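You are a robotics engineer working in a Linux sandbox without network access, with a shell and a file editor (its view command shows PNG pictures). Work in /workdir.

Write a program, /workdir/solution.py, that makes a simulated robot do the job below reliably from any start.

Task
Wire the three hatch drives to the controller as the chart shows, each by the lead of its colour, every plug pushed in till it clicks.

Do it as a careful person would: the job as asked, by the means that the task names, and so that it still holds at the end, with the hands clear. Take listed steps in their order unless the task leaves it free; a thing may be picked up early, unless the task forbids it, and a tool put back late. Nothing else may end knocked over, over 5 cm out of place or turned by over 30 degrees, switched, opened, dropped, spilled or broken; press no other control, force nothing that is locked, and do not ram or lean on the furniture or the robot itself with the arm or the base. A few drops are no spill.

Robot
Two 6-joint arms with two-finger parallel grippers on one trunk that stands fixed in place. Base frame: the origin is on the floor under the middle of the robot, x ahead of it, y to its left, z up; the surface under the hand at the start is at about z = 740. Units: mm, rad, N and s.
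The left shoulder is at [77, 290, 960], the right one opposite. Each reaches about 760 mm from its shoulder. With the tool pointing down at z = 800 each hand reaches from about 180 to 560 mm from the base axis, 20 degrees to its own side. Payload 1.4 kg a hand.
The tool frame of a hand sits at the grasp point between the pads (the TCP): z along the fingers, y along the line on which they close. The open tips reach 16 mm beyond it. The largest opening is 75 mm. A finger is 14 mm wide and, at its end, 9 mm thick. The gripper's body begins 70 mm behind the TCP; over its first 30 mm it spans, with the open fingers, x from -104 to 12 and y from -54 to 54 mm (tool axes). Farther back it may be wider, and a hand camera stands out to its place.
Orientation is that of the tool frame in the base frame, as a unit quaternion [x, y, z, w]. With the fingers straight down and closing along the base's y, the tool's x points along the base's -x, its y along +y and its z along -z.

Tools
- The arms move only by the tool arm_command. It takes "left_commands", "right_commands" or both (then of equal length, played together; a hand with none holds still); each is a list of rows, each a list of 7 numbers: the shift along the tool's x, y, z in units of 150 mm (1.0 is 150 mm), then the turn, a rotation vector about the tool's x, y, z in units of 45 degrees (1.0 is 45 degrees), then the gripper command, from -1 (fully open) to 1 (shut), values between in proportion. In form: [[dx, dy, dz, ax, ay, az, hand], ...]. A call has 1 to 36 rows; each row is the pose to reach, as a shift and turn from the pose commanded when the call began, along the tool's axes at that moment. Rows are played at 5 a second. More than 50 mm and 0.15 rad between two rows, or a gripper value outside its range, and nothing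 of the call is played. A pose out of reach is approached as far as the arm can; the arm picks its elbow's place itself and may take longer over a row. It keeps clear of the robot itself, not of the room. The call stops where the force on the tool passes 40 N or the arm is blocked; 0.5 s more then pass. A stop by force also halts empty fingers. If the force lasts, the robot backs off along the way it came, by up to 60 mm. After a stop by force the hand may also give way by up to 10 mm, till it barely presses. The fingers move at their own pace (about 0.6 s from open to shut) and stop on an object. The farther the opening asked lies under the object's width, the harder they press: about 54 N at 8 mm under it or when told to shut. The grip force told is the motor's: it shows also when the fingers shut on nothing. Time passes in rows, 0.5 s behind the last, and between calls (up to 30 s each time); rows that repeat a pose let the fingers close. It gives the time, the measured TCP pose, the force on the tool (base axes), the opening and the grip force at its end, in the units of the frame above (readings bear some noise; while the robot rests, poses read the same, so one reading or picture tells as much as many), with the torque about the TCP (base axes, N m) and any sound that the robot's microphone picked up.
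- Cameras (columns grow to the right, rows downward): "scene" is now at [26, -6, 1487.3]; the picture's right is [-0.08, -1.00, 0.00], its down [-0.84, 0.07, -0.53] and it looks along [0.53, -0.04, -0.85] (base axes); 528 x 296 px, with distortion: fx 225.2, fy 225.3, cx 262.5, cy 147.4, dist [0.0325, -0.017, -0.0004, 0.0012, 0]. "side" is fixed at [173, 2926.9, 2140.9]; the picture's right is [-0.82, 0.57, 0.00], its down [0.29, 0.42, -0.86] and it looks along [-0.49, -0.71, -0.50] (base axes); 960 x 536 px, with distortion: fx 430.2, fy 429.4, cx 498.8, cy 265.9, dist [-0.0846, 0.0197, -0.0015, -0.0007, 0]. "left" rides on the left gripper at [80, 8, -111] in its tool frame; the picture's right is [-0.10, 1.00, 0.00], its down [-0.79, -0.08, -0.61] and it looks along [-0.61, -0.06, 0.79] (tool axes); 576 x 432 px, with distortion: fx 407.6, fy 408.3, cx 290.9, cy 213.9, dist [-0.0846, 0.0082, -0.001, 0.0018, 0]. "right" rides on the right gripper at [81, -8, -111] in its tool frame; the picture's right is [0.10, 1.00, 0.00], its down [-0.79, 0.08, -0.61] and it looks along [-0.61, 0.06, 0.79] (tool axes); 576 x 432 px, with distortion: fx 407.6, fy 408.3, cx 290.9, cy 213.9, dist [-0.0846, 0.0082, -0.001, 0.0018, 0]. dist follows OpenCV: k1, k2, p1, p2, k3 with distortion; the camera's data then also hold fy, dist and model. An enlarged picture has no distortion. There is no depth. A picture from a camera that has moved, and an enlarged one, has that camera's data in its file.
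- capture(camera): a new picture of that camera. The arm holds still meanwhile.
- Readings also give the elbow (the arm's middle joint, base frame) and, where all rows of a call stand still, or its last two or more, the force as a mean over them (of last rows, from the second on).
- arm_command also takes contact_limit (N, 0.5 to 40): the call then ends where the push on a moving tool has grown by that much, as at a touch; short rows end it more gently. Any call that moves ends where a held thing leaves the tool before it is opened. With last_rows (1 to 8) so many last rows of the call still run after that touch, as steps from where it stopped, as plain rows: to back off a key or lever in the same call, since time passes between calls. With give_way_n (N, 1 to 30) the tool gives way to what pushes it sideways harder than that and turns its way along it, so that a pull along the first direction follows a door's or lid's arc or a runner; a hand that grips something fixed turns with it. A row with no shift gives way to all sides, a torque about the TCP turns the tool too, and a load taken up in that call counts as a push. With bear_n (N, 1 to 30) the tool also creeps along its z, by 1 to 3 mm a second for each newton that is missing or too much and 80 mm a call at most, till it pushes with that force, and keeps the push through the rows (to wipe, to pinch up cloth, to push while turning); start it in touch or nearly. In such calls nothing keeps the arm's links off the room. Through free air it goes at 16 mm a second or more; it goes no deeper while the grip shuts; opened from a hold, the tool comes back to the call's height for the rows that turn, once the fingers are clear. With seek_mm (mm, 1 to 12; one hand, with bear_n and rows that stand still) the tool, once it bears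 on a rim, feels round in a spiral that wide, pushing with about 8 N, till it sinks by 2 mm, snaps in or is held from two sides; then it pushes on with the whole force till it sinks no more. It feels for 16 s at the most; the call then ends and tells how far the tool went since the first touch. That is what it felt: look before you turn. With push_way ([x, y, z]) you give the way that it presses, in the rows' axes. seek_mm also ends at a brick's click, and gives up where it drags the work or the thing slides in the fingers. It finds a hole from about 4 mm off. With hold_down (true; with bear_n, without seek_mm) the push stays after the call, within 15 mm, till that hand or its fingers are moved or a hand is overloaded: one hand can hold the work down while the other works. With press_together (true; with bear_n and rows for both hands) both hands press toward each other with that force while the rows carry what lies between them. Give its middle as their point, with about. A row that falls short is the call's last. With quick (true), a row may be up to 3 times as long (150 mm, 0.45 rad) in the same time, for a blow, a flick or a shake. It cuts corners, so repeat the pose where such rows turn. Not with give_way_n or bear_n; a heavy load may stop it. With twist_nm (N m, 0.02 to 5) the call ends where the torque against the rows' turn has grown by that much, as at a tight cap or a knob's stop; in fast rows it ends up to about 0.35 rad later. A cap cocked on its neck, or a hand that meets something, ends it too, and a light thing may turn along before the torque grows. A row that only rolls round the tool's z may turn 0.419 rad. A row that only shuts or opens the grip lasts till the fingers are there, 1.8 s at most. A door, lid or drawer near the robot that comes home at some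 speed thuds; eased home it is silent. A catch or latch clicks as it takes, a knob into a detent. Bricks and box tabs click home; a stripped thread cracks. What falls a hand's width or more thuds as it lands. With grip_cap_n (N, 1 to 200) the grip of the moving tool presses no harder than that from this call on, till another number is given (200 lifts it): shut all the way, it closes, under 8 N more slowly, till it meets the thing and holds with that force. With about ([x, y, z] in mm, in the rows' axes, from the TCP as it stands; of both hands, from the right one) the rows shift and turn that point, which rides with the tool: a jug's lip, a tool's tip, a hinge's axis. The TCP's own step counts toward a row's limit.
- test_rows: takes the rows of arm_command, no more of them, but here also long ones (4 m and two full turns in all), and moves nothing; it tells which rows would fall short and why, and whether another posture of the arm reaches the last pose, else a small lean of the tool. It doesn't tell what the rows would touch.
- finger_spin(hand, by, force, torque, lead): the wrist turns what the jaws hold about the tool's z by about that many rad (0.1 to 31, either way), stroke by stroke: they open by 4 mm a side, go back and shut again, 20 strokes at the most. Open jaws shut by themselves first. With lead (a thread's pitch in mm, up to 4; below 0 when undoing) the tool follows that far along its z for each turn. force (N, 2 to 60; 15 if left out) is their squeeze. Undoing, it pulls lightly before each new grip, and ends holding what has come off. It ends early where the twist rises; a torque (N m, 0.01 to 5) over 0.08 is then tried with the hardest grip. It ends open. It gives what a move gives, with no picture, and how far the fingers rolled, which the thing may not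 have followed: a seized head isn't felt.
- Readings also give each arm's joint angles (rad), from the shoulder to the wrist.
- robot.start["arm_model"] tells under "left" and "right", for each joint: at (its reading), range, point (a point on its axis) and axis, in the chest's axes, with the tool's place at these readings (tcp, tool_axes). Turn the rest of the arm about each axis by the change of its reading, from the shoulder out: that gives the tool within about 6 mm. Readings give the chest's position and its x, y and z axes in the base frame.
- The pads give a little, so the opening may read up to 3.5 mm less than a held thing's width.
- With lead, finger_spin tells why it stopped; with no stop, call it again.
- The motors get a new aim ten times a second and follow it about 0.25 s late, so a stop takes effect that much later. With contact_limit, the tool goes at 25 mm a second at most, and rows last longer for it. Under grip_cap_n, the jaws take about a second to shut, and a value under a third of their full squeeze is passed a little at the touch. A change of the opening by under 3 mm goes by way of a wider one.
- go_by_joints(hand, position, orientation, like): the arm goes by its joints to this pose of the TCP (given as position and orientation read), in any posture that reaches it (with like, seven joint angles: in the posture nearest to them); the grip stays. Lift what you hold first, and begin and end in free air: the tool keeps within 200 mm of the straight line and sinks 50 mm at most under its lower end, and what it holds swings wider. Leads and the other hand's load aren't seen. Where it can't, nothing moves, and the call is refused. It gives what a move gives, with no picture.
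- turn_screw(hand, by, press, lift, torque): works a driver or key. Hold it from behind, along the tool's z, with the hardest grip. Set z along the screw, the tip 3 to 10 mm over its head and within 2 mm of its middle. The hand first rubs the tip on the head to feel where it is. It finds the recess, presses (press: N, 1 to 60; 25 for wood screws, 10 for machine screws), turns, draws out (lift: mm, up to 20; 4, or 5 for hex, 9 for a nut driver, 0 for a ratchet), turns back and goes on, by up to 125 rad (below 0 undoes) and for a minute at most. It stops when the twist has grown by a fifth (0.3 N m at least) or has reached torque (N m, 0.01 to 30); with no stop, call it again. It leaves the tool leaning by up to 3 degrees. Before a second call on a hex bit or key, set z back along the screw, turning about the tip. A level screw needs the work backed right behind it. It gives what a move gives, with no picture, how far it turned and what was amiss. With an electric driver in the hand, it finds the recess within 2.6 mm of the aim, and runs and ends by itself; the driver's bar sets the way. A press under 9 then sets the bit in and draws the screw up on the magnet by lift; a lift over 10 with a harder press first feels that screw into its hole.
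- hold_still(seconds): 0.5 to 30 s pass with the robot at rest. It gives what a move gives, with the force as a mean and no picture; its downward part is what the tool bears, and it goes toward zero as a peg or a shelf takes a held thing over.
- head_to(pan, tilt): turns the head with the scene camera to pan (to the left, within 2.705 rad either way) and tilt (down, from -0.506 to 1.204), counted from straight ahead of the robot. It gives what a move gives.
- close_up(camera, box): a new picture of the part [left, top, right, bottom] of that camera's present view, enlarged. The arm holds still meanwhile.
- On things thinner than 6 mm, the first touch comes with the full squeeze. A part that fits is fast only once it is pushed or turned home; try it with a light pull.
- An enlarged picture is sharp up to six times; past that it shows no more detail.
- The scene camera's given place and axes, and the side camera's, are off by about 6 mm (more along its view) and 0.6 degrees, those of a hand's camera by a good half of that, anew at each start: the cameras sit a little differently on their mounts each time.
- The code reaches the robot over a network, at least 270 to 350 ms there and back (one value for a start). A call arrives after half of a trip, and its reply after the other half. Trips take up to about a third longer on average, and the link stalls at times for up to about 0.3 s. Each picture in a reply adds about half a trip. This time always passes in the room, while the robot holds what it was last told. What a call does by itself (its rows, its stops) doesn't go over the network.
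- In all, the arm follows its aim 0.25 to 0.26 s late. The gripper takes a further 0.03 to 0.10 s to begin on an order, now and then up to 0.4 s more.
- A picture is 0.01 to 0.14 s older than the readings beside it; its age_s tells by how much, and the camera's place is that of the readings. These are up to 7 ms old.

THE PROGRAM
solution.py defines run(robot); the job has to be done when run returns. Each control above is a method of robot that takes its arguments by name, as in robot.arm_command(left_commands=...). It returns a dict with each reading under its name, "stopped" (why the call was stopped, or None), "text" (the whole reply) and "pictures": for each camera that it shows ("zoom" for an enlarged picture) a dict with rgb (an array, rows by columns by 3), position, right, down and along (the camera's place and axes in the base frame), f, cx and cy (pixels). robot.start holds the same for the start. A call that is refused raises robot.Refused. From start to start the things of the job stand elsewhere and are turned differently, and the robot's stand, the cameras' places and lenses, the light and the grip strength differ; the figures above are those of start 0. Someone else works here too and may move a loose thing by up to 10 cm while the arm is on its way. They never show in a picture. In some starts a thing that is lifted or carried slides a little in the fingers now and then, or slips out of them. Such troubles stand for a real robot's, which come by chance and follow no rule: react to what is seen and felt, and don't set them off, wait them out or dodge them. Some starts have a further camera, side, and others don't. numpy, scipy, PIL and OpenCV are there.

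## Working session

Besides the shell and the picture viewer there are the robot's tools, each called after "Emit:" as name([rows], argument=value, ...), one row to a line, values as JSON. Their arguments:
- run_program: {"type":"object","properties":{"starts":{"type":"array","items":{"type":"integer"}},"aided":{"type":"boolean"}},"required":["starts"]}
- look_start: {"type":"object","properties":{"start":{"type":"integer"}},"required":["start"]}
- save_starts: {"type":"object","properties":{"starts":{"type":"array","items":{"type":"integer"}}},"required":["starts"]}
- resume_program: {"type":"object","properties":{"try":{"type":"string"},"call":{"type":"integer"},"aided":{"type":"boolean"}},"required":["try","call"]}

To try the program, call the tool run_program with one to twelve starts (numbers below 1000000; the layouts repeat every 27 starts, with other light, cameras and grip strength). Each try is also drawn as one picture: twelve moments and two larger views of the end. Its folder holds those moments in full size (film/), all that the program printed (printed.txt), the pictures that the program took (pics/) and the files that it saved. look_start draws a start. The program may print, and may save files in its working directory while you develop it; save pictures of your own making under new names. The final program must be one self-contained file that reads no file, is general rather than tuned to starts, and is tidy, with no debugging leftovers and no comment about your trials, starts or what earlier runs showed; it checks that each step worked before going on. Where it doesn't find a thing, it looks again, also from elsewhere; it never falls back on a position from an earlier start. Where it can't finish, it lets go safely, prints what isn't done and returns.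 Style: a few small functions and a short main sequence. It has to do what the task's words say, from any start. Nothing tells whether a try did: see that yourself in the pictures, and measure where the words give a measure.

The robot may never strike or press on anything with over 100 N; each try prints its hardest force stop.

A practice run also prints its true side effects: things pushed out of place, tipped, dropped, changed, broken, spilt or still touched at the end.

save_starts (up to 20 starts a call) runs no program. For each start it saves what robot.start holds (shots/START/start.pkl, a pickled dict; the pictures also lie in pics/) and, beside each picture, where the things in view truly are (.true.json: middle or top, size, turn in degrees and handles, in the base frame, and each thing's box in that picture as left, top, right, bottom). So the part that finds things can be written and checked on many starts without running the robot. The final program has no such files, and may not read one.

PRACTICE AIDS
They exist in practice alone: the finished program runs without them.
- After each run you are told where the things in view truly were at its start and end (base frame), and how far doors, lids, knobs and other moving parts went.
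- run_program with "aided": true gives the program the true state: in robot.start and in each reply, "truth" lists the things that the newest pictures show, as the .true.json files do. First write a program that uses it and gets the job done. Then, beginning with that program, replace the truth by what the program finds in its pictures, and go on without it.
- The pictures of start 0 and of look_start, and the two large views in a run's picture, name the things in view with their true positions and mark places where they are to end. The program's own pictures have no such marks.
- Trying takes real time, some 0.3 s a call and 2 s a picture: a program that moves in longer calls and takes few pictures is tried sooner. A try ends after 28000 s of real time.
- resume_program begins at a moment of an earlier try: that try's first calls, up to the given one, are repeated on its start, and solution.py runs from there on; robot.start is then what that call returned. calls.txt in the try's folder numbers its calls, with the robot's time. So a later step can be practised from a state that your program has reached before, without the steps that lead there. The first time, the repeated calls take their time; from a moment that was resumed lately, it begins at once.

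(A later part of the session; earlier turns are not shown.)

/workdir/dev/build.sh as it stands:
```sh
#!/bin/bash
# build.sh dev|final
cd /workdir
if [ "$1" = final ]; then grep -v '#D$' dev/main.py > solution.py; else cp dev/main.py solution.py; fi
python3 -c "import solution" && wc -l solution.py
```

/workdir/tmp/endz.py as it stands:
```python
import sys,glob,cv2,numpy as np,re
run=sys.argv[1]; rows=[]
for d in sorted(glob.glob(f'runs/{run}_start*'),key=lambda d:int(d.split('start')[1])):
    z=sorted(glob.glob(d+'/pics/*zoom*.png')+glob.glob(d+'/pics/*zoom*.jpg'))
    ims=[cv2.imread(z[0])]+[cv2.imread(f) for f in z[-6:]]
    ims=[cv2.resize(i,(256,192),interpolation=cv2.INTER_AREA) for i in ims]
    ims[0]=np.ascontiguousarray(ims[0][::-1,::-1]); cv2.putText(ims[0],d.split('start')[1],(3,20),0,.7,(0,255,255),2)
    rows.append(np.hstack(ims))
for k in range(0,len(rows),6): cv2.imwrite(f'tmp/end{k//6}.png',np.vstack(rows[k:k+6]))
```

View /workdir/tmp/end0.png

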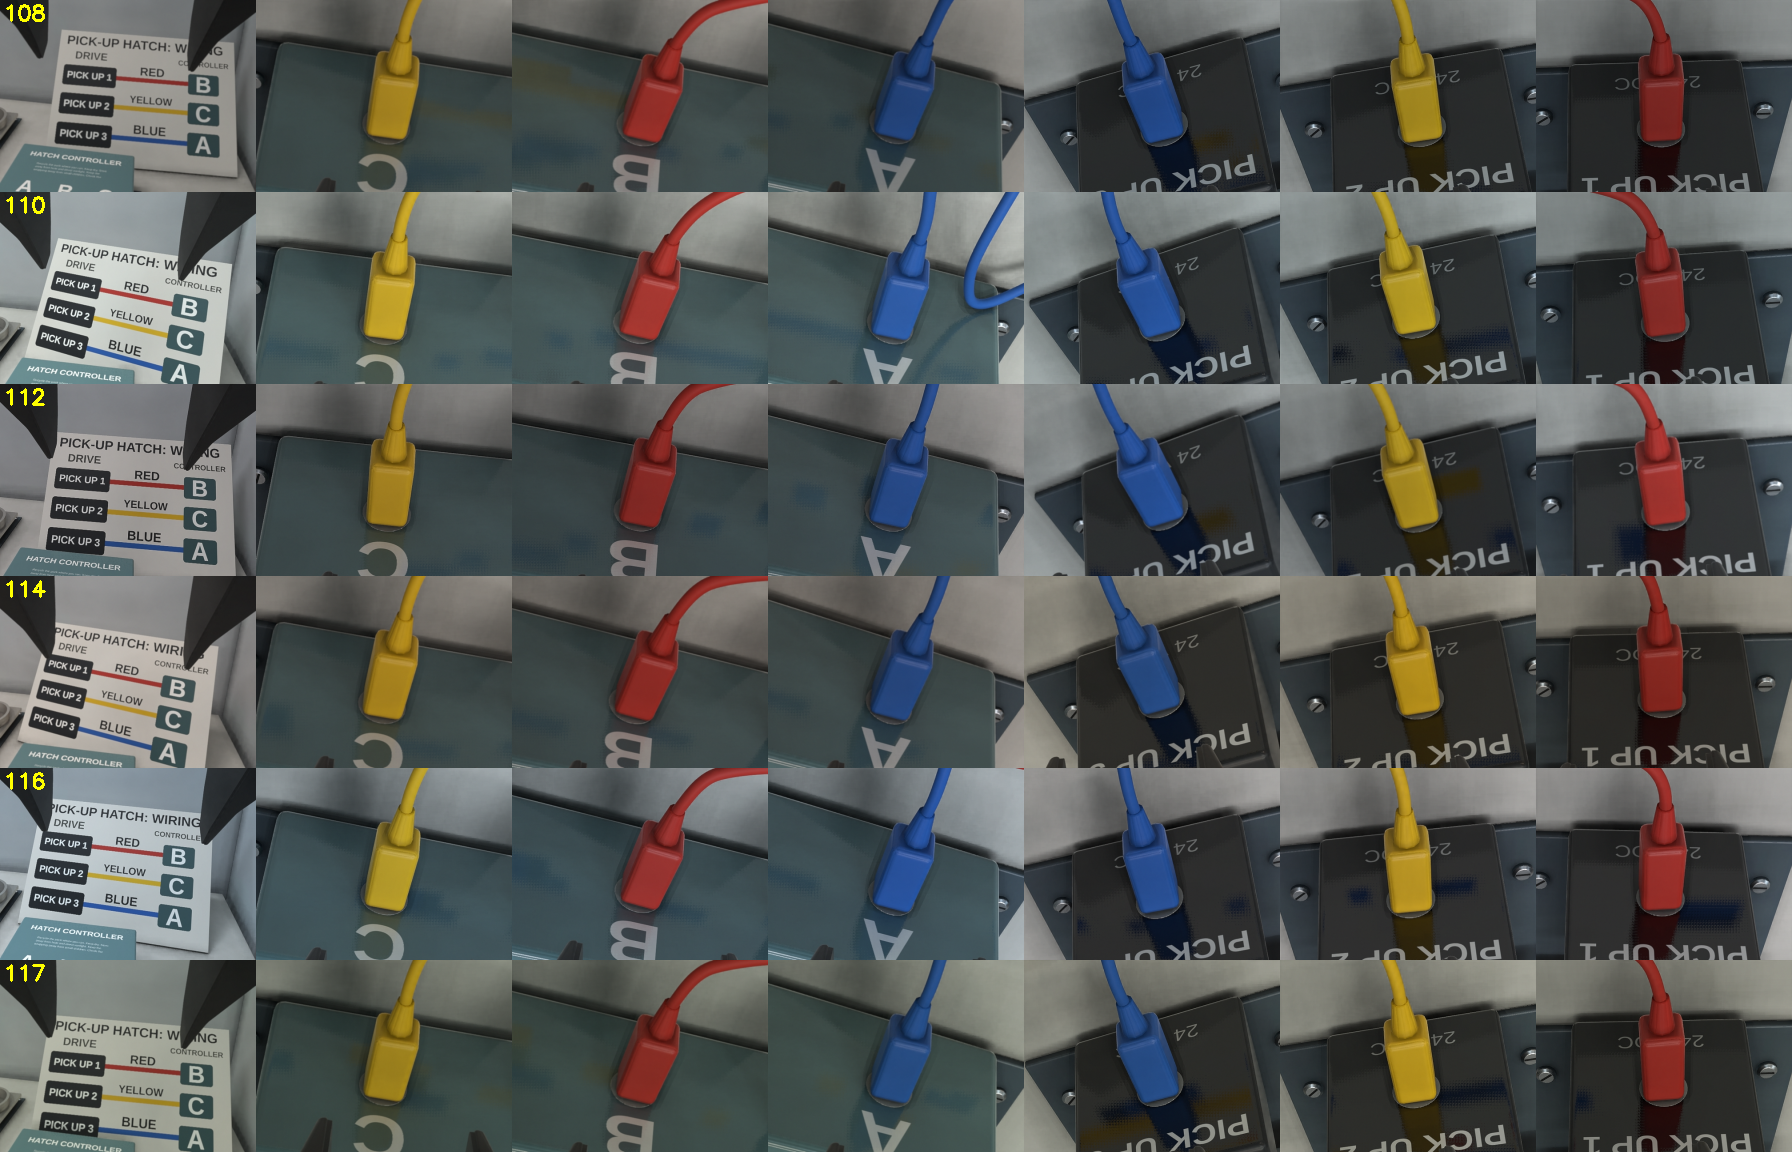

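View /workdir/tmp/end1.png

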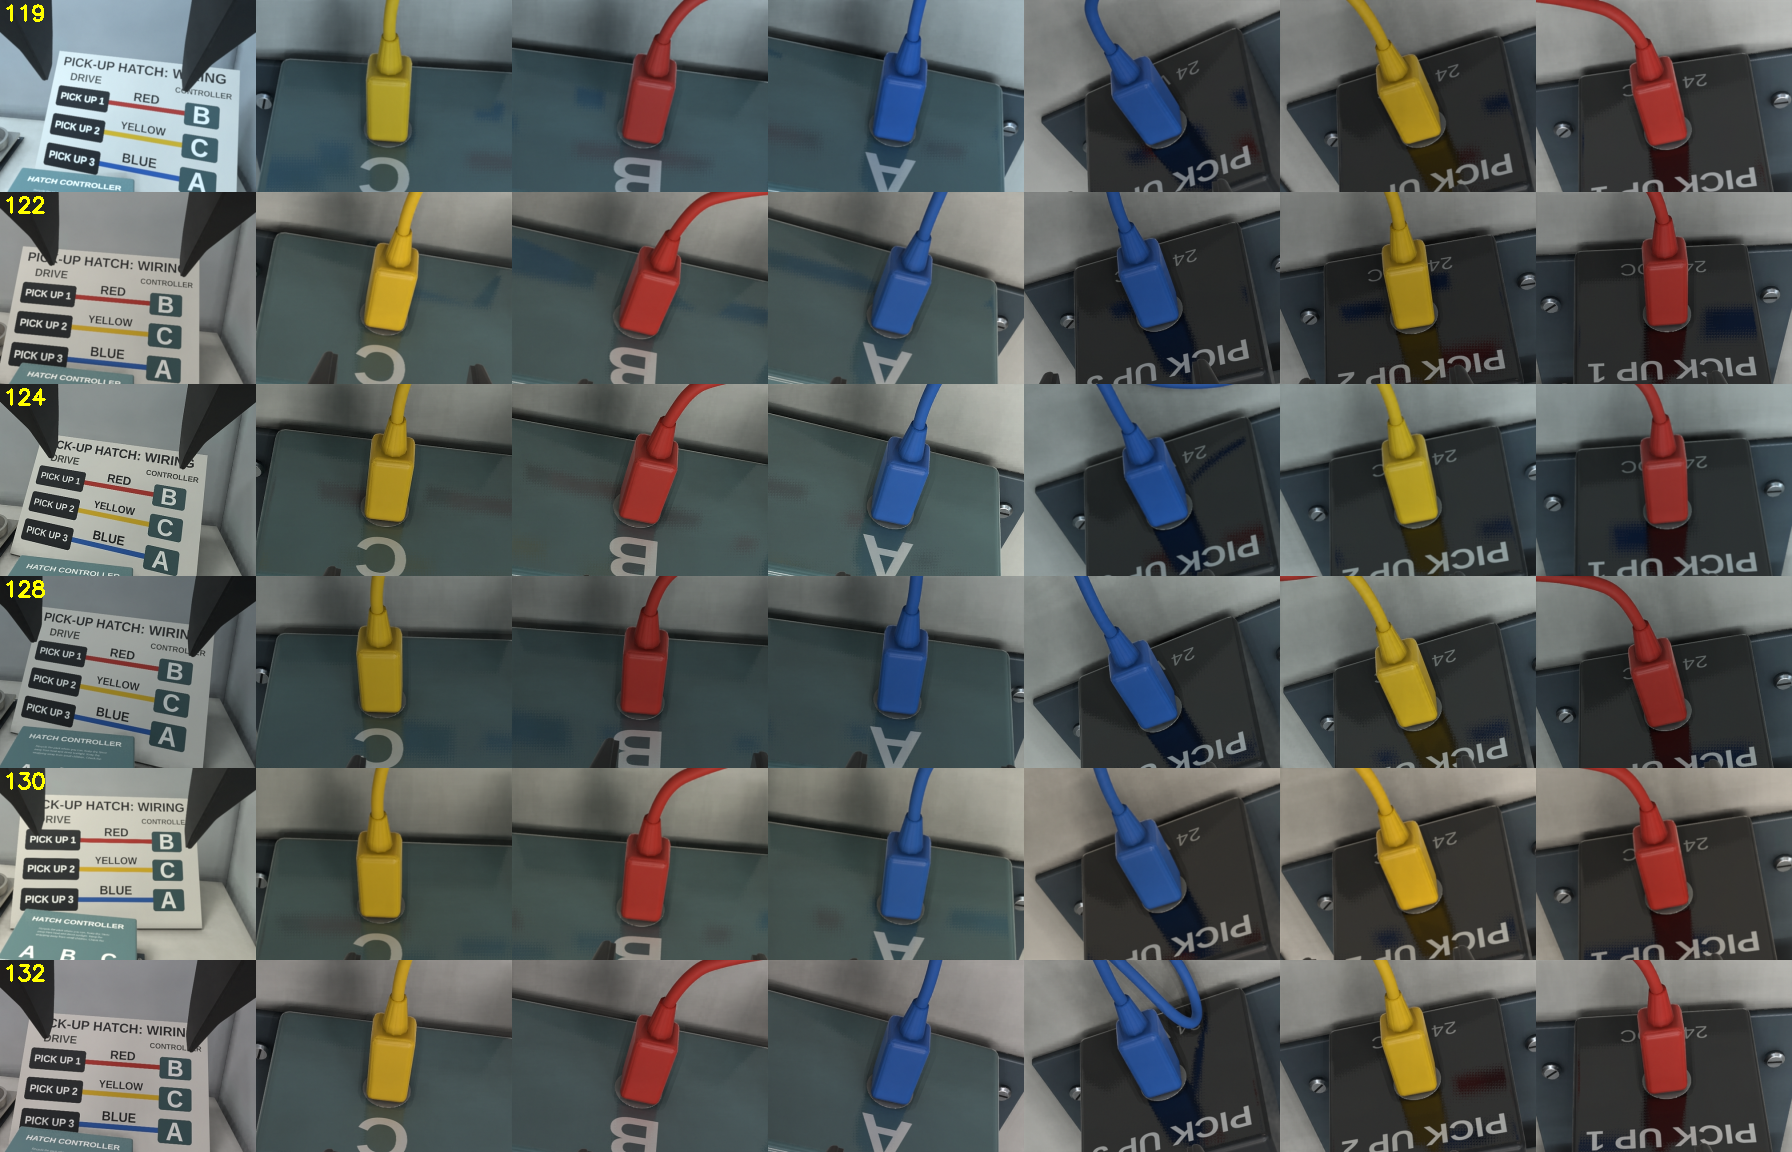

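View /workdir/runs/038_start119/film.png

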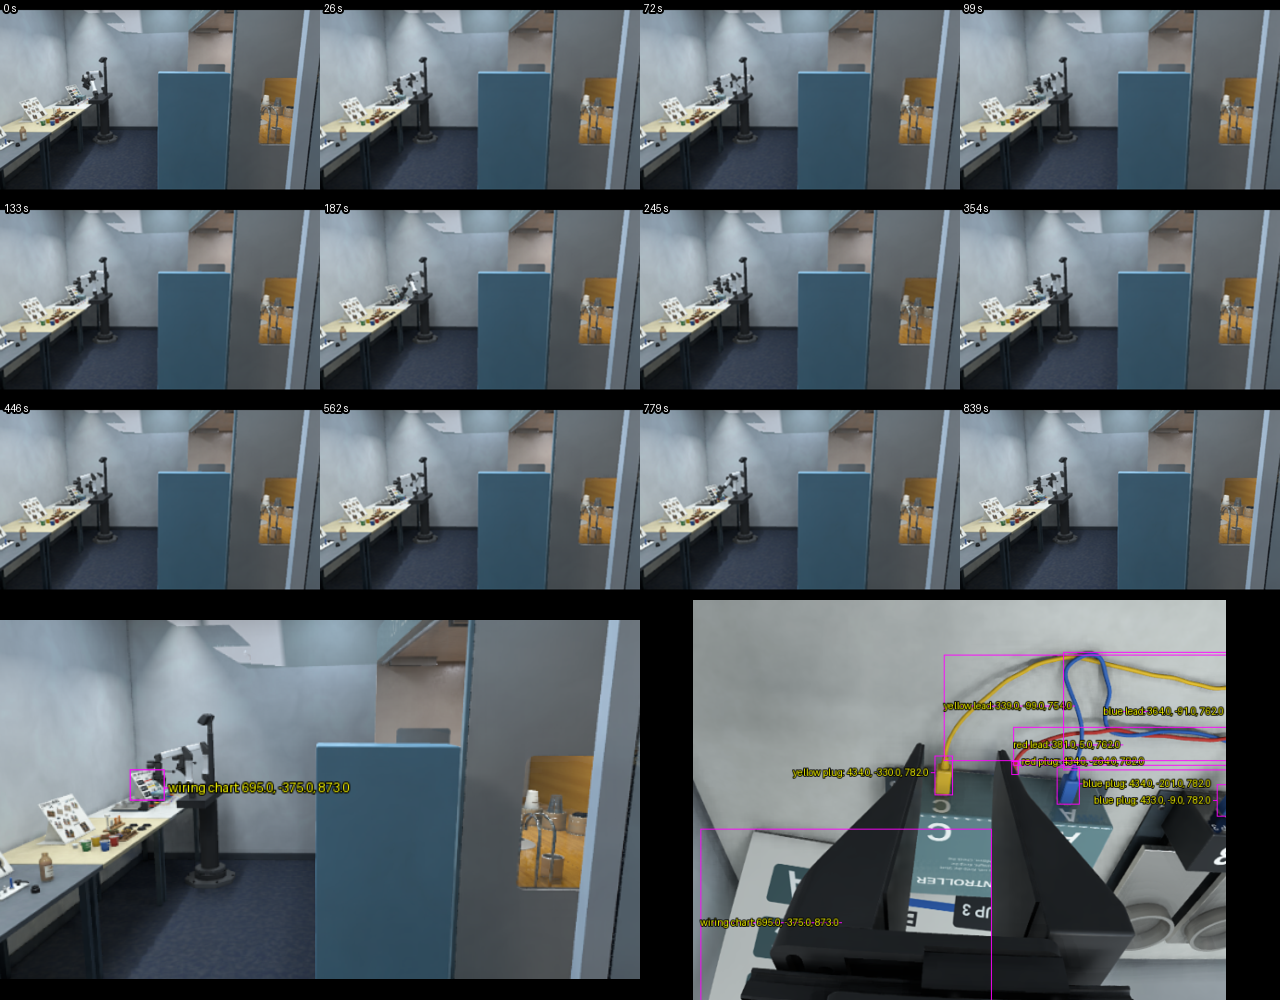

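```bash
cd /workdir && cp solution.py dev/final_038.py; head -5 runs/038_start112/calls.txt | cut -c1-250; for s in 112 116 108; do echo == $s; grep -n -i -B4 -A3 -E "force|stopped" runs/038_start$s/calls.txt | cut -c1-200 | head -60; done
```

```text
1 3.4 s arm_command
2 8.2 s arm_command
3 8.6 s capture
4 13.6 s arm_command
5 13.9 s capture
== 112
== 116
== 108
```

Emit:
run_program(starts=[136,138,140,142,145,147,148,150,152,153,154,156])

```text
start 136: the program ran to its end; ended at 601 s after 241 calls; force stops 0; side effects: none; picture: runs/039_start136/film.png
truly, at the start (base frame, mm): red lead middle [463.0, -164.0, 744.0]; red plug middle [522.0, 133.0, 747.0], turned 144.0 degrees; red plug middle [427.0, -464.0, 747.0], turned 132.0 degrees; yellow lead middle [374.0, -51.0, 743.0]; yellow plug middle [413.0, 251.0, 747.0], turned -53.0 degrees; yellow plug middle [341.0, -353.0, 747.0], turned 122.0 degrees; blue lead middle [473.0, -144.0, 743.0]; blue plug middle [456.0, 159.0, 747.0], turned -17.0 degrees; blue plug middle [490.0, -445.0, 747.0], turned -109.0 degrees
truly, at the end (base frame, mm): red lead middle [481.0, -44.0, 771.0]; red plug middle [534.0, 229.0, 782.0], turned -82.0 degrees; red plug middle [534.0, -314.0, 782.0], turned -114.0 degrees; yellow lead middle [435.0, -145.0, 758.0]; blue lead middle [480.0, -125.0, 761.0]; blue plug middle [533.0, -60.0, 782.0], turned -145.0 degrees; blue plug middle [533.0, -250.0, 782.0], turned -25.0 degrees
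All six plugs clicked home.

start 138: the program ran to its end; ended at 606 s after 249 calls; force stops 0; side effects: none; picture: runs/039_start138/film.png
truly, at the start (base frame, mm): red lead middle [399.0, -88.0, 743.0]; red plug middle [346.0, 207.0, 747.0], turned -93.0 degrees; red plug middle [451.0, -383.0, 747.0], turned -101.0 degrees; yellow lead middle [297.0, -10.0, 743.0]; yellow plug middle [275.0, 292.0, 747.0], turned -42.0 degrees; yellow plug middle [325.0, -313.0, 747.0], turned 134.0 degrees; blue lead middle [434.0, -20.0, 744.0]; blue plug middle [454.0, 281.0, 747.0], turned -72.0 degrees; blue plug middle [381.0, -317.0, 747.0], turned -152.0 degrees
truly, at the end (base frame, mm): red lead middle [433.0, 56.0, 764.0]; red plug middle [483.0, 329.0, 782.0], turned -87.0 degrees; red plug middle [483.0, -214.0, 782.0], turned -100.0 degrees; yellow lead middle [385.0, -49.0, 763.0]; yellow plug middle [484.0, 185.0, 782.0], turned -162.0 degrees; yellow plug middle [484.0, -280.0, 782.0], turned -29.0 degrees; blue lead middle [409.0, -20.0, 758.0]; blue plug middle [483.0, 40.0, 782.0], turned 140.0 degrees; blue plug middle [484.0, -150.0, 782.0], turned 0.0 degrees
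All six plugs clicked home.

start 140: the program ran to its end; ended at 559 s after 225 calls; force stops 0; side effects: none; picture: runs/039_start140/film.png
truly, at the start (base frame, mm): red lead middle [415.0, 51.0, 743.0]; red plug middle [398.0, 354.0, 747.0], turned -126.0 degrees; red plug middle [427.0, -252.0, 747.0], turned 170.0 degrees; yellow lead middle [360.0, -104.0, 743.0]; yellow plug middle [321.0, 197.0, 747.0], turned 90.0 degrees; yellow plug middle [405.0, -405.0, 747.0], turned 98.0 degrees; blue lead middle [396.0, 5.0, 744.0]; blue plug middle [450.0, 297.0, 747.0], turned -179.0 degrees; blue plug middle [364.0, -292.0, 747.0], turned -77.0 degrees
truly, at the end (base frame, mm): red lead middle [484.0, 58.0, 761.0]; red plug middle [534.0, 329.0, 782.0], turned -77.0 degrees; yellow lead middle [438.0, -49.0, 754.0]; yellow plug middle [534.0, -280.0, 782.0], turned -98.0 degrees; blue lead middle [431.0, -33.0, 756.0]; blue plug middle [534.0, 40.0, 782.0], turned 155.0 degrees; blue plug middle [534.0, -150.0, 782.0], turned 90.0 degrees
All six plugs clicked home.

start 142: the program ran to its end; ended at 615 s after 251 calls; force stops 0; side effects: none; picture: runs/039_start142/film.png
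truly, at the start (base frame, mm): red lead middle [406.0, -29.0, 743.0]; red plug middle [375.0, 270.0, 747.0], turned -87.0 degrees; red plug middle [426.0, -330.0, 747.0], turned -122.0 degrees; yellow lead middle [331.0, -166.0, 743.0]; yellow plug middle [317.0, 137.0, 747.0], turned -93.0 degrees; yellow plug middle [352.0, -469.0, 747.0], turned -78.0 degrees; blue lead middle [374.0, -152.0, 743.0]; blue plug middle [356.0, 148.0, 747.0], turned -82.0 degrees; blue plug middle [416.0, -450.0, 747.0], turned -90.0 degrees
truly, at the end (base frame, mm): red lead middle [479.0, -43.0, 773.0]; red plug middle [533.0, 229.0, 782.0], turned -88.0 degrees; red plug middle [534.0, -314.0, 782.0], turned -97.0 degrees; yellow lead middle [462.0, -140.0, 762.0]; yellow plug middle [534.0, 85.0, 782.0], turned 134.0 degrees; yellow plug middle [534.0, -380.0, 782.0], turned -112.0 degrees; blue lead middle [378.0, -155.0, 756.0]; blue plug middle [533.0, -60.0, 782.0], turned 122.0 degrees; blue plug middle [534.0, -250.0, 782.0], turned -105.0 degrees
All six plugs clicked home.

start 145: the program ran to its end; ended at 633 s after 253 calls; force stops 0; side effects: none; picture: runs/039_start145/film.png
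truly, at the start (base frame, mm): red lead middle [428.0, -4.0, 743.0]; red plug middle [414.0, 299.0, 747.0], turned 158.0 degrees; red plug middle [436.0, -308.0, 747.0], turned -166.0 degrees; yellow lead middle [382.0, 153.0, 744.0]; yellow plug middle [354.0, -147.0, 747.0], turned 118.0 degrees; blue lead middle [377.0, 25.0, 743.0]; blue plug middle [370.0, 328.0, 747.0], turned 64.0 degrees; blue plug middle [379.0, -278.0, 747.0], turned 78.0 degrees
truly, at the end (base frame, mm): red lead middle [473.0, 107.0, 769.0]; red plug middle [533.0, 379.0, 782.0], turned -86.0 degrees; red plug middle [534.0, -163.0, 782.0], turned -100.0 degrees; yellow lead middle [455.0, 7.0, 764.0]; blue lead middle [426.0, 41.0, 759.0]; blue plug middle [533.0, 91.0, 782.0], turned 164.0 degrees; blue plug middle [534.0, -100.0, 782.0], turned 64.0 degrees
All six plugs clicked home.

start 147: the program ran to its end; ended at 618 s after 239 calls; force stops 0; side effects: none; picture: runs/039_start147/film.png
truly, at the start (base frame, mm): red lead middle [454.0, 10.0, 744.0]; red plug middle [512.0, 292.0, 747.0], turned -118.0 degrees; red plug middle [388.0, -276.0, 748.0], turned -105.0 degrees; yellow lead middle [360.0, -207.0, 743.0]; yellow plug middle [365.0, 96.0, 747.0], turned -142.0 degrees; yellow plug middle [390.0, -505.0, 747.0], turned -72.0 degrees; blue lead middle [421.0, -167.0, 743.0]; blue plug middle [475.0, 129.0, 747.0], turned 21.0 degrees; blue plug middle [357.0, -461.0, 748.0], turned -104.0 degrees
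truly, at the end (base frame, mm): red lead middle [485.0, -43.0, 770.0]; red plug middle [533.0, 229.0, 782.0], turned -99.0 degrees; red plug middle [534.0, -313.0, 782.0], turned -151.0 degrees; yellow lead middle [438.0, -149.0, 755.0]; yellow plug middle [534.0, 85.0, 782.0], turned -172.0 degrees; yellow plug middle [534.0, -380.0, 782.0], turned -53.0 degrees; blue lead middle [411.0, -172.0, 756.0]; blue plug middle [534.0, -60.0, 782.0], turned 135.0 degrees; blue plug middle [534.0, -250.0, 782.0], turned -67.0 degrees
All six plugs clicked home.

start 148: the program ran to its end; ended at 805 s after 318 calls; force stops 0; side effects: none; picture: runs/039_start148/film.png
truly, at the start (base frame, mm): red lead middle [399.0, 12.0, 743.0]; red plug middle [413.0, 303.0, 747.0], turned -118.0 degrees; red plug middle [381.0, -285.0, 747.0], turned -104.0 degrees; yellow lead middle [392.0, 99.0, 744.0]; yellow plug middle [426.0, -202.0, 747.0], turned -144.0 degrees; blue lead middle [515.0, 71.0, 743.0]; blue plug middle [504.0, 374.0, 747.0], turned -60.0 degrees; blue plug middle [520.0, -233.0, 747.0], turned -122.0 degrees
truly, at the end (base frame, mm): red lead middle [482.0, 159.0, 776.0]; red plug middle [533.0, 429.0, 782.0], turned -81.0 degrees; red plug middle [533.0, -113.0, 782.0], turned -117.0 degrees; yellow lead middle [439.0, 53.0, 753.0]; yellow plug middle [533.0, 285.0, 782.0], turned -32.0 degrees; blue lead middle [378.0, 50.0, 756.0]; blue plug middle [534.0, -50.0, 782.0], turned -116.0 degrees
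blue plug for controller A: the fingers did not get down
blue plug for controller A: the plug needs a new grip
yellow plug for drive 2: the plug needs a new grip
red plug for drive 1: the plug needs a new grip
All six plugs clicked home.

start 150: the program ran to its end; ended at 561 s after 228 calls; force stops 0; side effects: none; picture: runs/039_start150/film.png
truly, at the start (base frame, mm): red lead middle [434.0, -48.0, 744.0]; red plug middle [468.0, 253.0, 747.0], turned -82.0 degrees; red plug middle [363.0, -341.0, 747.0], turned -145.0 degrees; yellow lead middle [332.0, -112.0, 743.0]; yellow plug middle [406.0, 182.0, 747.0], turned -119.0 degrees; yellow plug middle [278.0, -410.0, 747.0], turned -113.0 degrees; blue lead middle [382.0, -74.0, 743.0]; blue plug middle [329.0, 222.0, 747.0], turned -69.0 degrees; blue plug middle [416.0, -373.0, 747.0], turned -75.0 degrees
truly, at the end (base frame, mm): red lead middle [431.0, 58.0, 776.0]; red plug middle [484.0, 329.0, 782.0], turned -88.0 degrees; yellow lead middle [387.0, -48.0, 755.0]; yellow plug middle [484.0, 186.0, 782.0], turned -84.0 degrees; yellow plug middle [484.0, -280.0, 782.0], turned -179.0 degrees; blue lead middle [374.0, -59.0, 757.0]; blue plug middle [484.0, 40.0, 782.0], turned 55.0 degrees; blue plug middle [483.0, -150.0, 783.0], turned -17.0 degrees
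All six plugs clicked home.

start 152: the program ran to its end; ended at 865 s after 338 calls; force stops 0; side effects: none; picture: runs/039_start152/film.png
truly, at the start (base frame, mm): red lead middle [413.0, -183.0, 743.0]; red plug middle [363.0, 115.0, 747.0], turned -83.0 degrees; red plug middle [450.0, -485.0, 747.0], turned -137.0 degrees; yellow lead middle [289.0, -36.0, 743.0]; yellow plug middle [297.0, 268.0, 747.0], turned -47.0 degrees; yellow plug middle [286.0, -340.0, 747.0], turned 128.0 degrees; blue lead middle [376.0, -132.0, 744.0]; blue plug middle [409.0, 163.0, 747.0], turned 98.0 degrees; blue plug middle [324.0, -428.0, 747.0], turned -131.0 degrees
truly, at the end (base frame, mm): red lead middle [428.0, -44.0, 772.0]; red plug middle [483.0, 229.0, 782.0], turned -100.0 degrees; red plug middle [483.0, -314.0, 782.0], turned -118.0 degrees; yellow lead middle [410.0, -142.0, 760.0]; yellow plug middle [484.0, 85.0, 782.0], turned 31.0 degrees; yellow plug middle [484.0, -380.0, 782.0], turned -112.0 degrees; blue lead middle [328.0, -150.0, 756.0]; blue plug middle [484.0, -60.0, 782.0], turned 60.0 degrees; blue plug middle [484.0, -250.0, 782.0], turned 132.0 degrees
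blue plug for controller A: the plug needs a new grip
yellow plug for controller C: the plug needs a new grip
yellow plug for drive 2: the plug needs a new grip
red plug for drive 1: the plug needs a new grip
All six plugs clicked home.

start 153: the program ran to its end; ended at 606 s after 242 calls; force stops 0; side effects: none; picture: runs/039_start153/film.png
truly, at the start (base frame, mm): red lead middle [386.0, 27.0, 744.0]; red plug middle [419.0, 327.0, 747.0], turned 7.0 degrees; red plug middle [378.0, -272.0, 747.0], turned -120.0 degrees; yellow lead middle [357.0, -122.0, 743.0]; yellow plug middle [327.0, 180.0, 747.0], turned 151.0 degrees; yellow plug middle [395.0, -424.0, 747.0], turned -101.0 degrees; blue lead middle [364.0, -47.0, 744.0]; blue plug middle [356.0, 250.0, 747.0], turned 109.0 degrees; blue plug middle [424.0, -341.0, 747.0], turned 53.0 degrees
truly, at the end (base frame, mm): red lead middle [472.0, 7.0, 771.0]; red plug middle [533.0, 279.0, 782.0], turned -99.0 degrees; yellow lead middle [456.0, -88.0, 762.0]; yellow plug middle [534.0, -330.0, 782.0], turned 7.0 degrees; blue lead middle [430.0, -56.0, 760.0]; blue plug middle [533.0, -9.0, 783.0], turned -143.0 degrees
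blue plug for controller A: the plug needs a new grip
All six plugs clicked home.

start 154: the program ran to its end; ended at 623 s after 244 calls; force stops 0; side effects: none; picture: runs/039_start154/film.png
truly, at the start (base frame, mm): red lead middle [344.0, 28.0, 744.0]; red plug middle [356.0, 320.0, 747.0], turned -165.0 degrees; red plug middle [366.0, -265.0, 747.0], turned -114.0 degrees; yellow lead middle [245.0, 161.0, 743.0]; yellow plug middle [236.0, 465.0, 747.0], turned -44.0 degrees; yellow plug middle [260.0, -142.0, 747.0], turned 131.0 degrees; blue lead middle [335.0, 144.0, 743.0]; blue plug middle [289.0, 441.0, 747.0], turned -71.0 degrees; blue plug middle [381.0, -153.0, 747.0], turned -71.0 degrees; wiring chart middle [724.0, -213.0, 873.0], turned -98.0 degrees
truly, at the end (base frame, mm): red lead middle [373.0, 156.0, 766.0]; red plug middle [433.0, 429.0, 782.0], turned -84.0 degrees; red plug middle [434.0, -114.0, 782.0], turned 98.0 degrees; yellow lead middle [356.0, 43.0, 757.0]; yellow plug middle [433.0, 285.0, 782.0], turned 163.0 degrees; yellow plug middle [434.0, -180.0, 782.0], turned 7.0 degrees; blue lead middle [384.0, 131.0, 758.0]; blue plug middle [433.0, 141.0, 783.0], turned 133.0 degrees; blue plug middle [434.0, -50.0, 782.0], turned 90.0 degrees
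All six plugs clicked home.

start 156: the program ran to its end; ended at 745 s after 286 calls; force stops 0; side effects: none; picture: runs/039_start156/film.png
truly, at the start (base frame, mm): red lead middle [361.0, 65.0, 743.0]; red plug middle [379.0, -239.0, 749.0], turned 8.0 degrees; yellow lead middle [296.0, -88.0, 743.0]; yellow plug middle [274.0, 215.0, 747.0], turned -42.0 degrees; yellow plug middle [324.0, -390.0, 747.0], turned 133.0 degrees; blue lead middle [348.0, -108.0, 743.0]; blue plug middle [315.0, 193.0, 747.0], turned -68.0 degrees; blue plug middle [376.0, -410.0, 747.0], turned -175.0 degrees
truly, at the end (base frame, mm): red lead middle [428.0, 57.0, 772.0]; red plug middle [483.0, 329.0, 782.0], turned -89.0 degrees; red plug middle [483.0, -214.0, 782.0], turned -106.0 degrees; yellow lead middle [410.0, -43.0, 761.0]; yellow plug middle [484.0, 185.0, 782.0], turned -20.0 degrees; yellow plug middle [484.0, -280.0, 782.0], turned -99.0 degrees; blue lead middle [329.0, -49.0, 756.0]; blue plug middle [483.0, 40.0, 782.0], turned 118.0 degrees; blue plug middle [483.0, -150.0, 782.0], turned 15.0 degrees
red plug for controller B: the plug needs a new grip
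red plug for drive 1: the plug needs a new grip
red plug for drive 1: the plug needs a new grip
All six plugs clicked home.
```

```bash
cd /workdir; python3 tmp/endz.py 039; cat runs/038_start112/printed.txt; ls runs/038_start112/film; awk '{print $4}' runs/038_start112/calls.txt | sort | uniq -c
```

```text
red plug for controller B: the fingers missed the lead
All six plugs clicked home.
00_0s.png
01_26s.png
02_67s.png
03_91s.png
04_123s.png
05_154s.png
06_218s.png
07_273s.png
08_339s.png
09_428s.png
10_604s.png
11_698s.png
    202 arm_command
     38 capture
     37 close_up
```

View /workdir/tmp/end0.png

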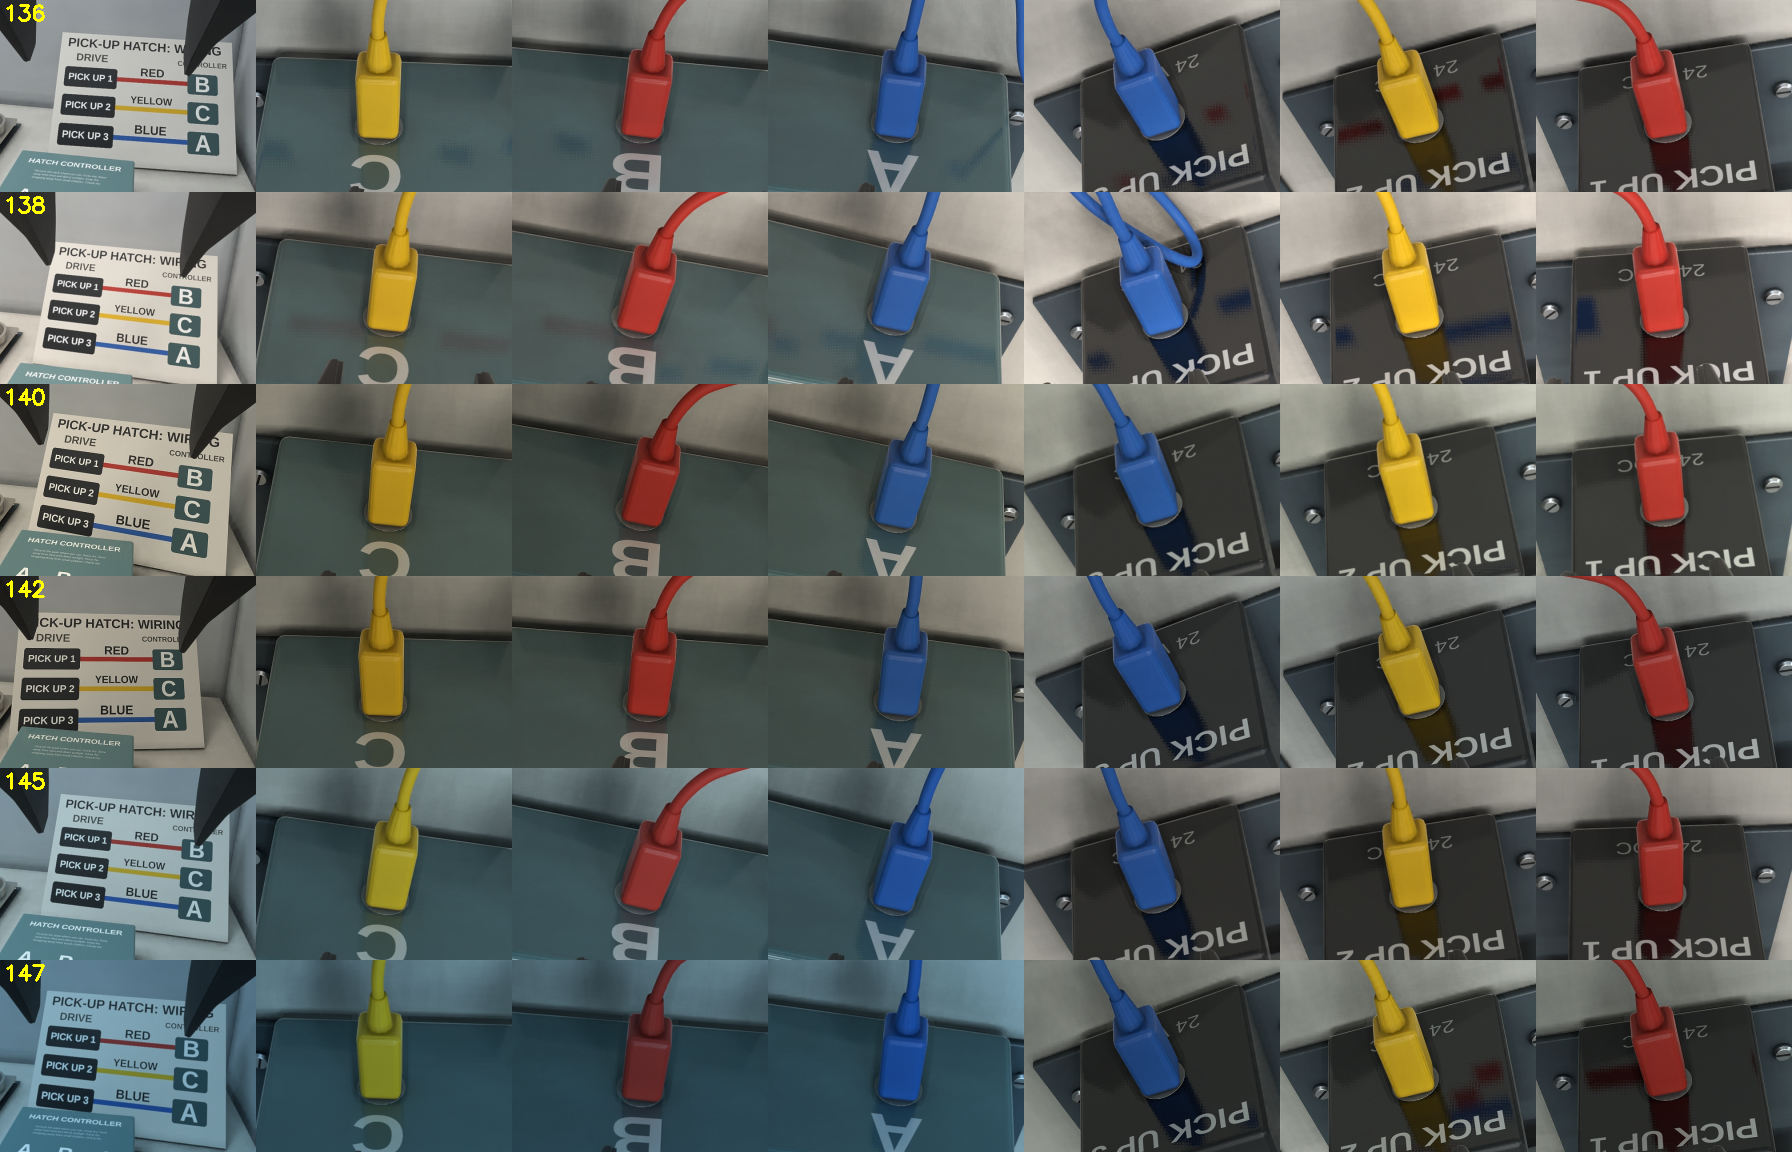

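View /workdir/tmp/end1.png

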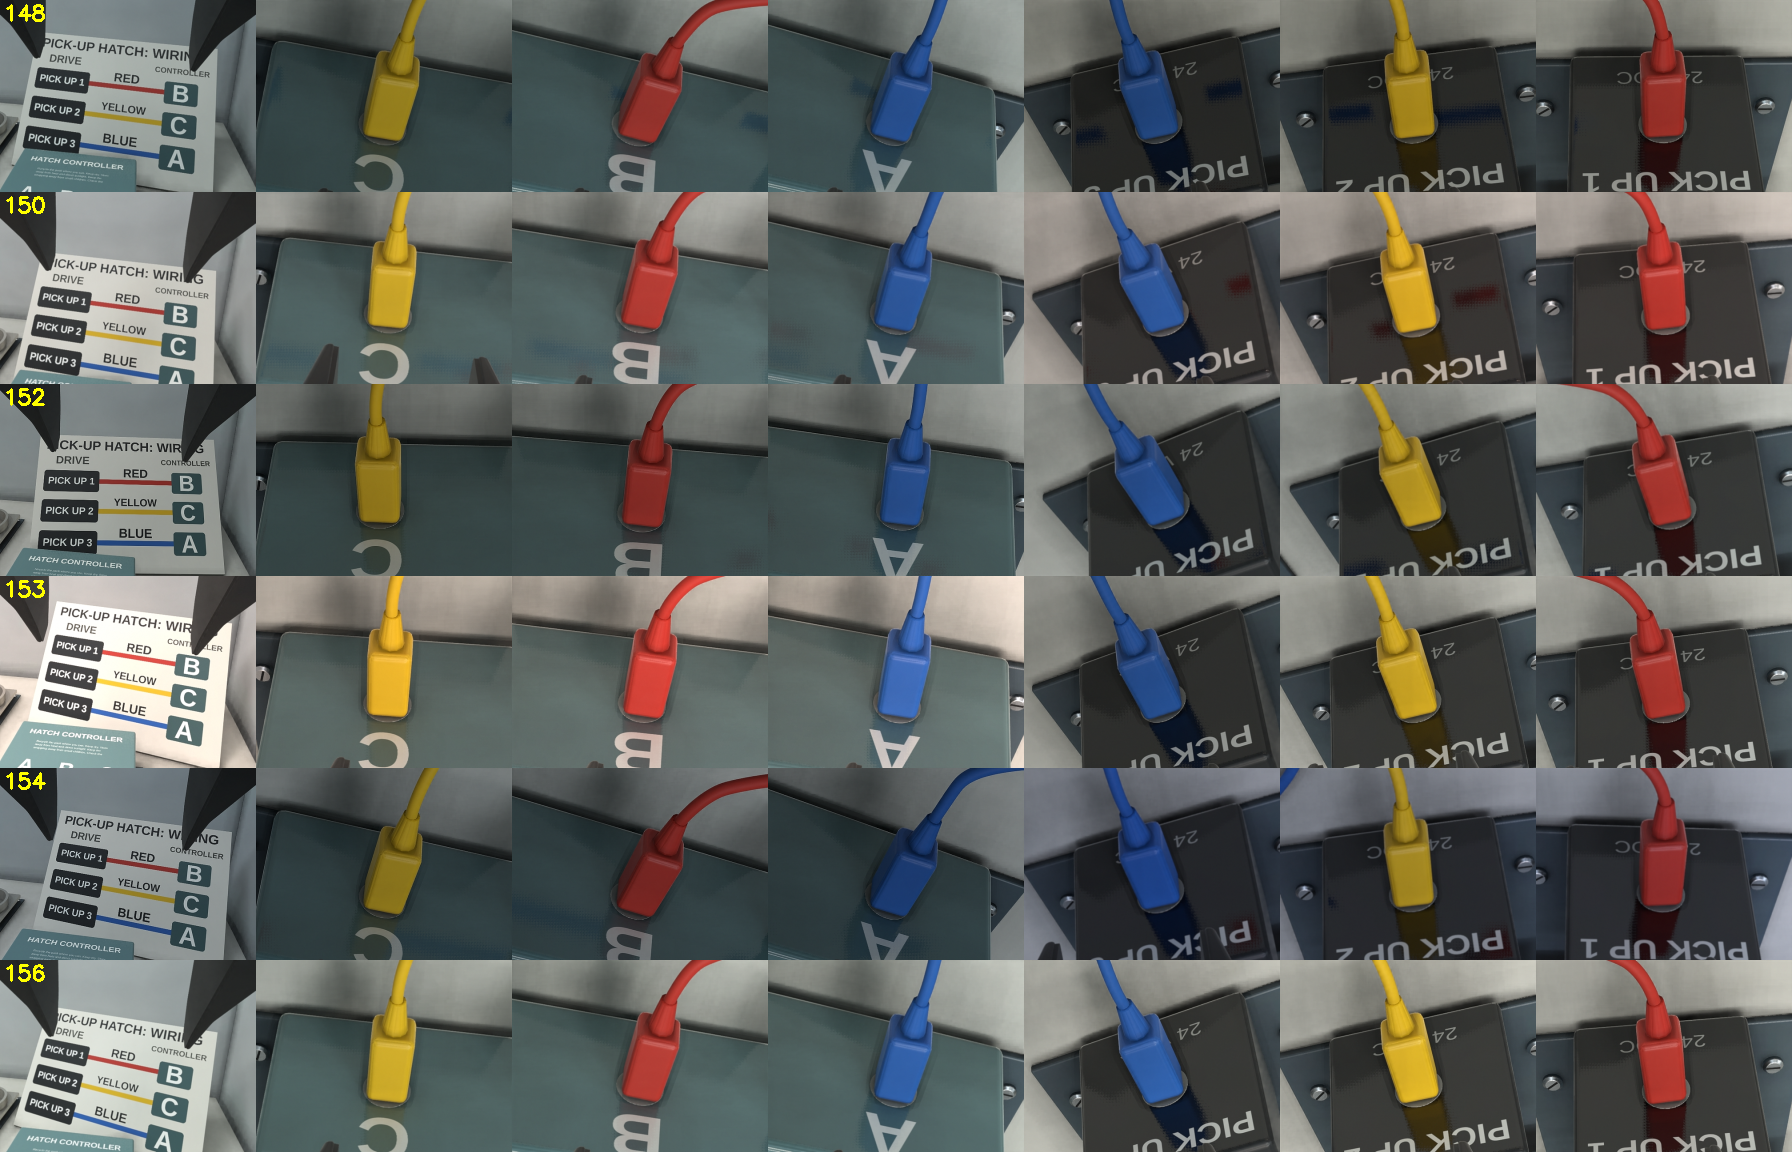

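```bash
cd /workdir && bash dev/build.sh dev
```

```text
1083 solution.py
```

Emit:
run_program(starts=[112,116,108,148], aided=true)

```text
start 112: the program ran to its end; ended at 666 s after 271 calls; force stops 0; side effects: none; picture: runs/040_start112/film.png
truly, at the start (base frame, mm): red lead middle [283.0, -90.0, 743.0]; red plug middle [336.0, 209.0, 747.0], turned 162.0 degrees; red plug middle [225.0, -388.0, 747.0], turned -163.0 degrees; yellow lead middle [354.0, -112.0, 743.0]; yellow plug middle [412.0, 185.0, 747.0], turned -164.0 degrees; yellow plug middle [292.0, -406.0, 747.0], turned -122.0 degrees; blue lead middle [383.0, 21.0, 744.0]; blue plug middle [381.0, 316.0, 747.0], turned -76.0 degrees; blue plug middle [360.0, -257.0, 747.0], turned -60.0 degrees; wiring chart middle [709.0, -329.0, 873.0], turned -89.0 degrees
truly, at the end (base frame, mm): red lead middle [381.0, 59.0, 776.0]; red plug middle [434.0, 329.0, 782.0], turned -90.0 degrees; red plug middle [433.0, -213.0, 782.0], turned -95.0 degrees; yellow lead middle [338.0, -47.0, 754.0]; yellow plug middle [434.0, 185.0, 782.0], turned -154.0 degrees; yellow plug middle [434.0, -280.0, 782.0], turned -56.0 degrees; blue lead middle [278.0, -45.0, 756.0]; blue plug middle [434.0, 40.0, 782.0], turned 73.0 degrees; blue plug middle [434.0, -150.0, 782.0], turned 131.0 degrees; wiring chart middle [709.0, -329.0, 873.0], turned -89.0 degrees
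All six plugs clicked home.

start 116: the program ran to its end; ended at 645 s after 253 calls; force stops 1, the hardest at 40 N; side effects: none; picture: runs/040_start116/film.png
truly, at the start (base frame, mm): red lead middle [404.0, 166.0, 744.0]; red plug middle [375.0, 460.0, 747.0], turned -78.0 degrees; red plug middle [409.0, -134.0, 747.0], turned -177.0 degrees; yellow lead middle [383.0, 34.0, 744.0]; yellow plug middle [392.0, 333.0, 747.0], turned -169.0 degrees; yellow plug middle [386.0, -261.0, 747.0], turned -76.0 degrees; blue lead middle [501.0, 145.0, 743.0]; blue plug middle [495.0, 449.0, 747.0], turned -61.0 degrees; blue plug middle [501.0, -159.0, 747.0], turned -123.0 degrees
truly, at the end (base frame, mm): red lead middle [481.0, 158.0, 777.0]; red plug middle [533.0, 429.0, 782.0], turned -110.0 degrees; red plug middle [533.0, -113.0, 782.0], turned -103.0 degrees; yellow lead middle [438.0, 53.0, 754.0]; yellow plug middle [534.0, -180.0, 782.0], turned 8.0 degrees; blue lead middle [378.0, 52.0, 757.0]; blue plug middle [534.0, -50.0, 782.0], turned 35.0 degrees
yellow plug for drive 2: the fingers did not close squarely on the plug
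All six plugs clicked home.

start 108: the program ran to its end; ended at 589 s after 240 calls; force stops 0; side effects: none; picture: runs/040_start108/film.png
truly, at the start (base frame, mm): red lead middle [342.0, -54.0, 743.0]; red plug middle [362.0, 249.0, 747.0], turned 169.0 degrees; red plug middle [316.0, -357.0, 747.0], turned -157.0 degrees; yellow lead middle [458.0, 101.0, 744.0]; yellow plug middle [377.0, 387.0, 747.0], turned 36.0 degrees; yellow plug middle [517.0, -192.0, 748.0], turned -86.0 degrees; blue lead middle [473.0, 86.0, 744.0]; blue plug middle [435.0, 381.0, 747.0], turned -47.0 degrees; blue plug middle [469.0, -198.0, 747.0], turned -85.0 degrees
truly, at the end (base frame, mm): red lead middle [475.0, 107.0, 775.0]; red plug middle [533.0, 379.0, 782.0], turned -77.0 degrees; red plug middle [534.0, -164.0, 782.0], turned 172.0 degrees; yellow lead middle [448.0, 9.0, 755.0]; yellow plug middle [534.0, 235.0, 782.0], turned 107.0 degrees; blue lead middle [466.0, 74.0, 759.0]; blue plug middle [534.0, -100.0, 782.0], turned 91.0 degrees
yellow plug for controller C: the fingers missed the lead
All six plugs clicked home.

start 148: the program ran to its end; ended at 665 s after 267 calls; force stops 0; side effects: none; picture: runs/040_start148/film.png
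truly, at the start (base frame, mm): red lead middle [399.0, 12.0, 743.0]; red plug middle [413.0, 303.0, 747.0], turned -118.0 degrees; red plug middle [381.0, -285.0, 747.0], turned -104.0 degrees; yellow lead middle [392.0, 99.0, 744.0]; yellow plug middle [426.0, -202.0, 747.0], turned -144.0 degrees; blue lead middle [515.0, 71.0, 743.0]; blue plug middle [504.0, 374.0, 747.0], turned -60.0 degrees; blue plug middle [520.0, -233.0, 747.0], turned -122.0 degrees
truly, at the end (base frame, mm): red lead middle [482.0, 159.0, 777.0]; red plug middle [533.0, 430.0, 782.0], turned -88.0 degrees; red plug middle [533.0, -113.0, 782.0], turned -108.0 degrees; yellow lead middle [439.0, 53.0, 754.0]; yellow plug middle [533.0, 285.0, 782.0], turned -9.0 degrees; blue lead middle [378.0, 50.0, 756.0]; blue plug middle [534.0, -50.0, 782.0], turned 112.0 degrees
blue plug for controller A: the plug needs a new grip
red plug for drive 1: the plug needs a new grip
All six plugs clicked home.
```

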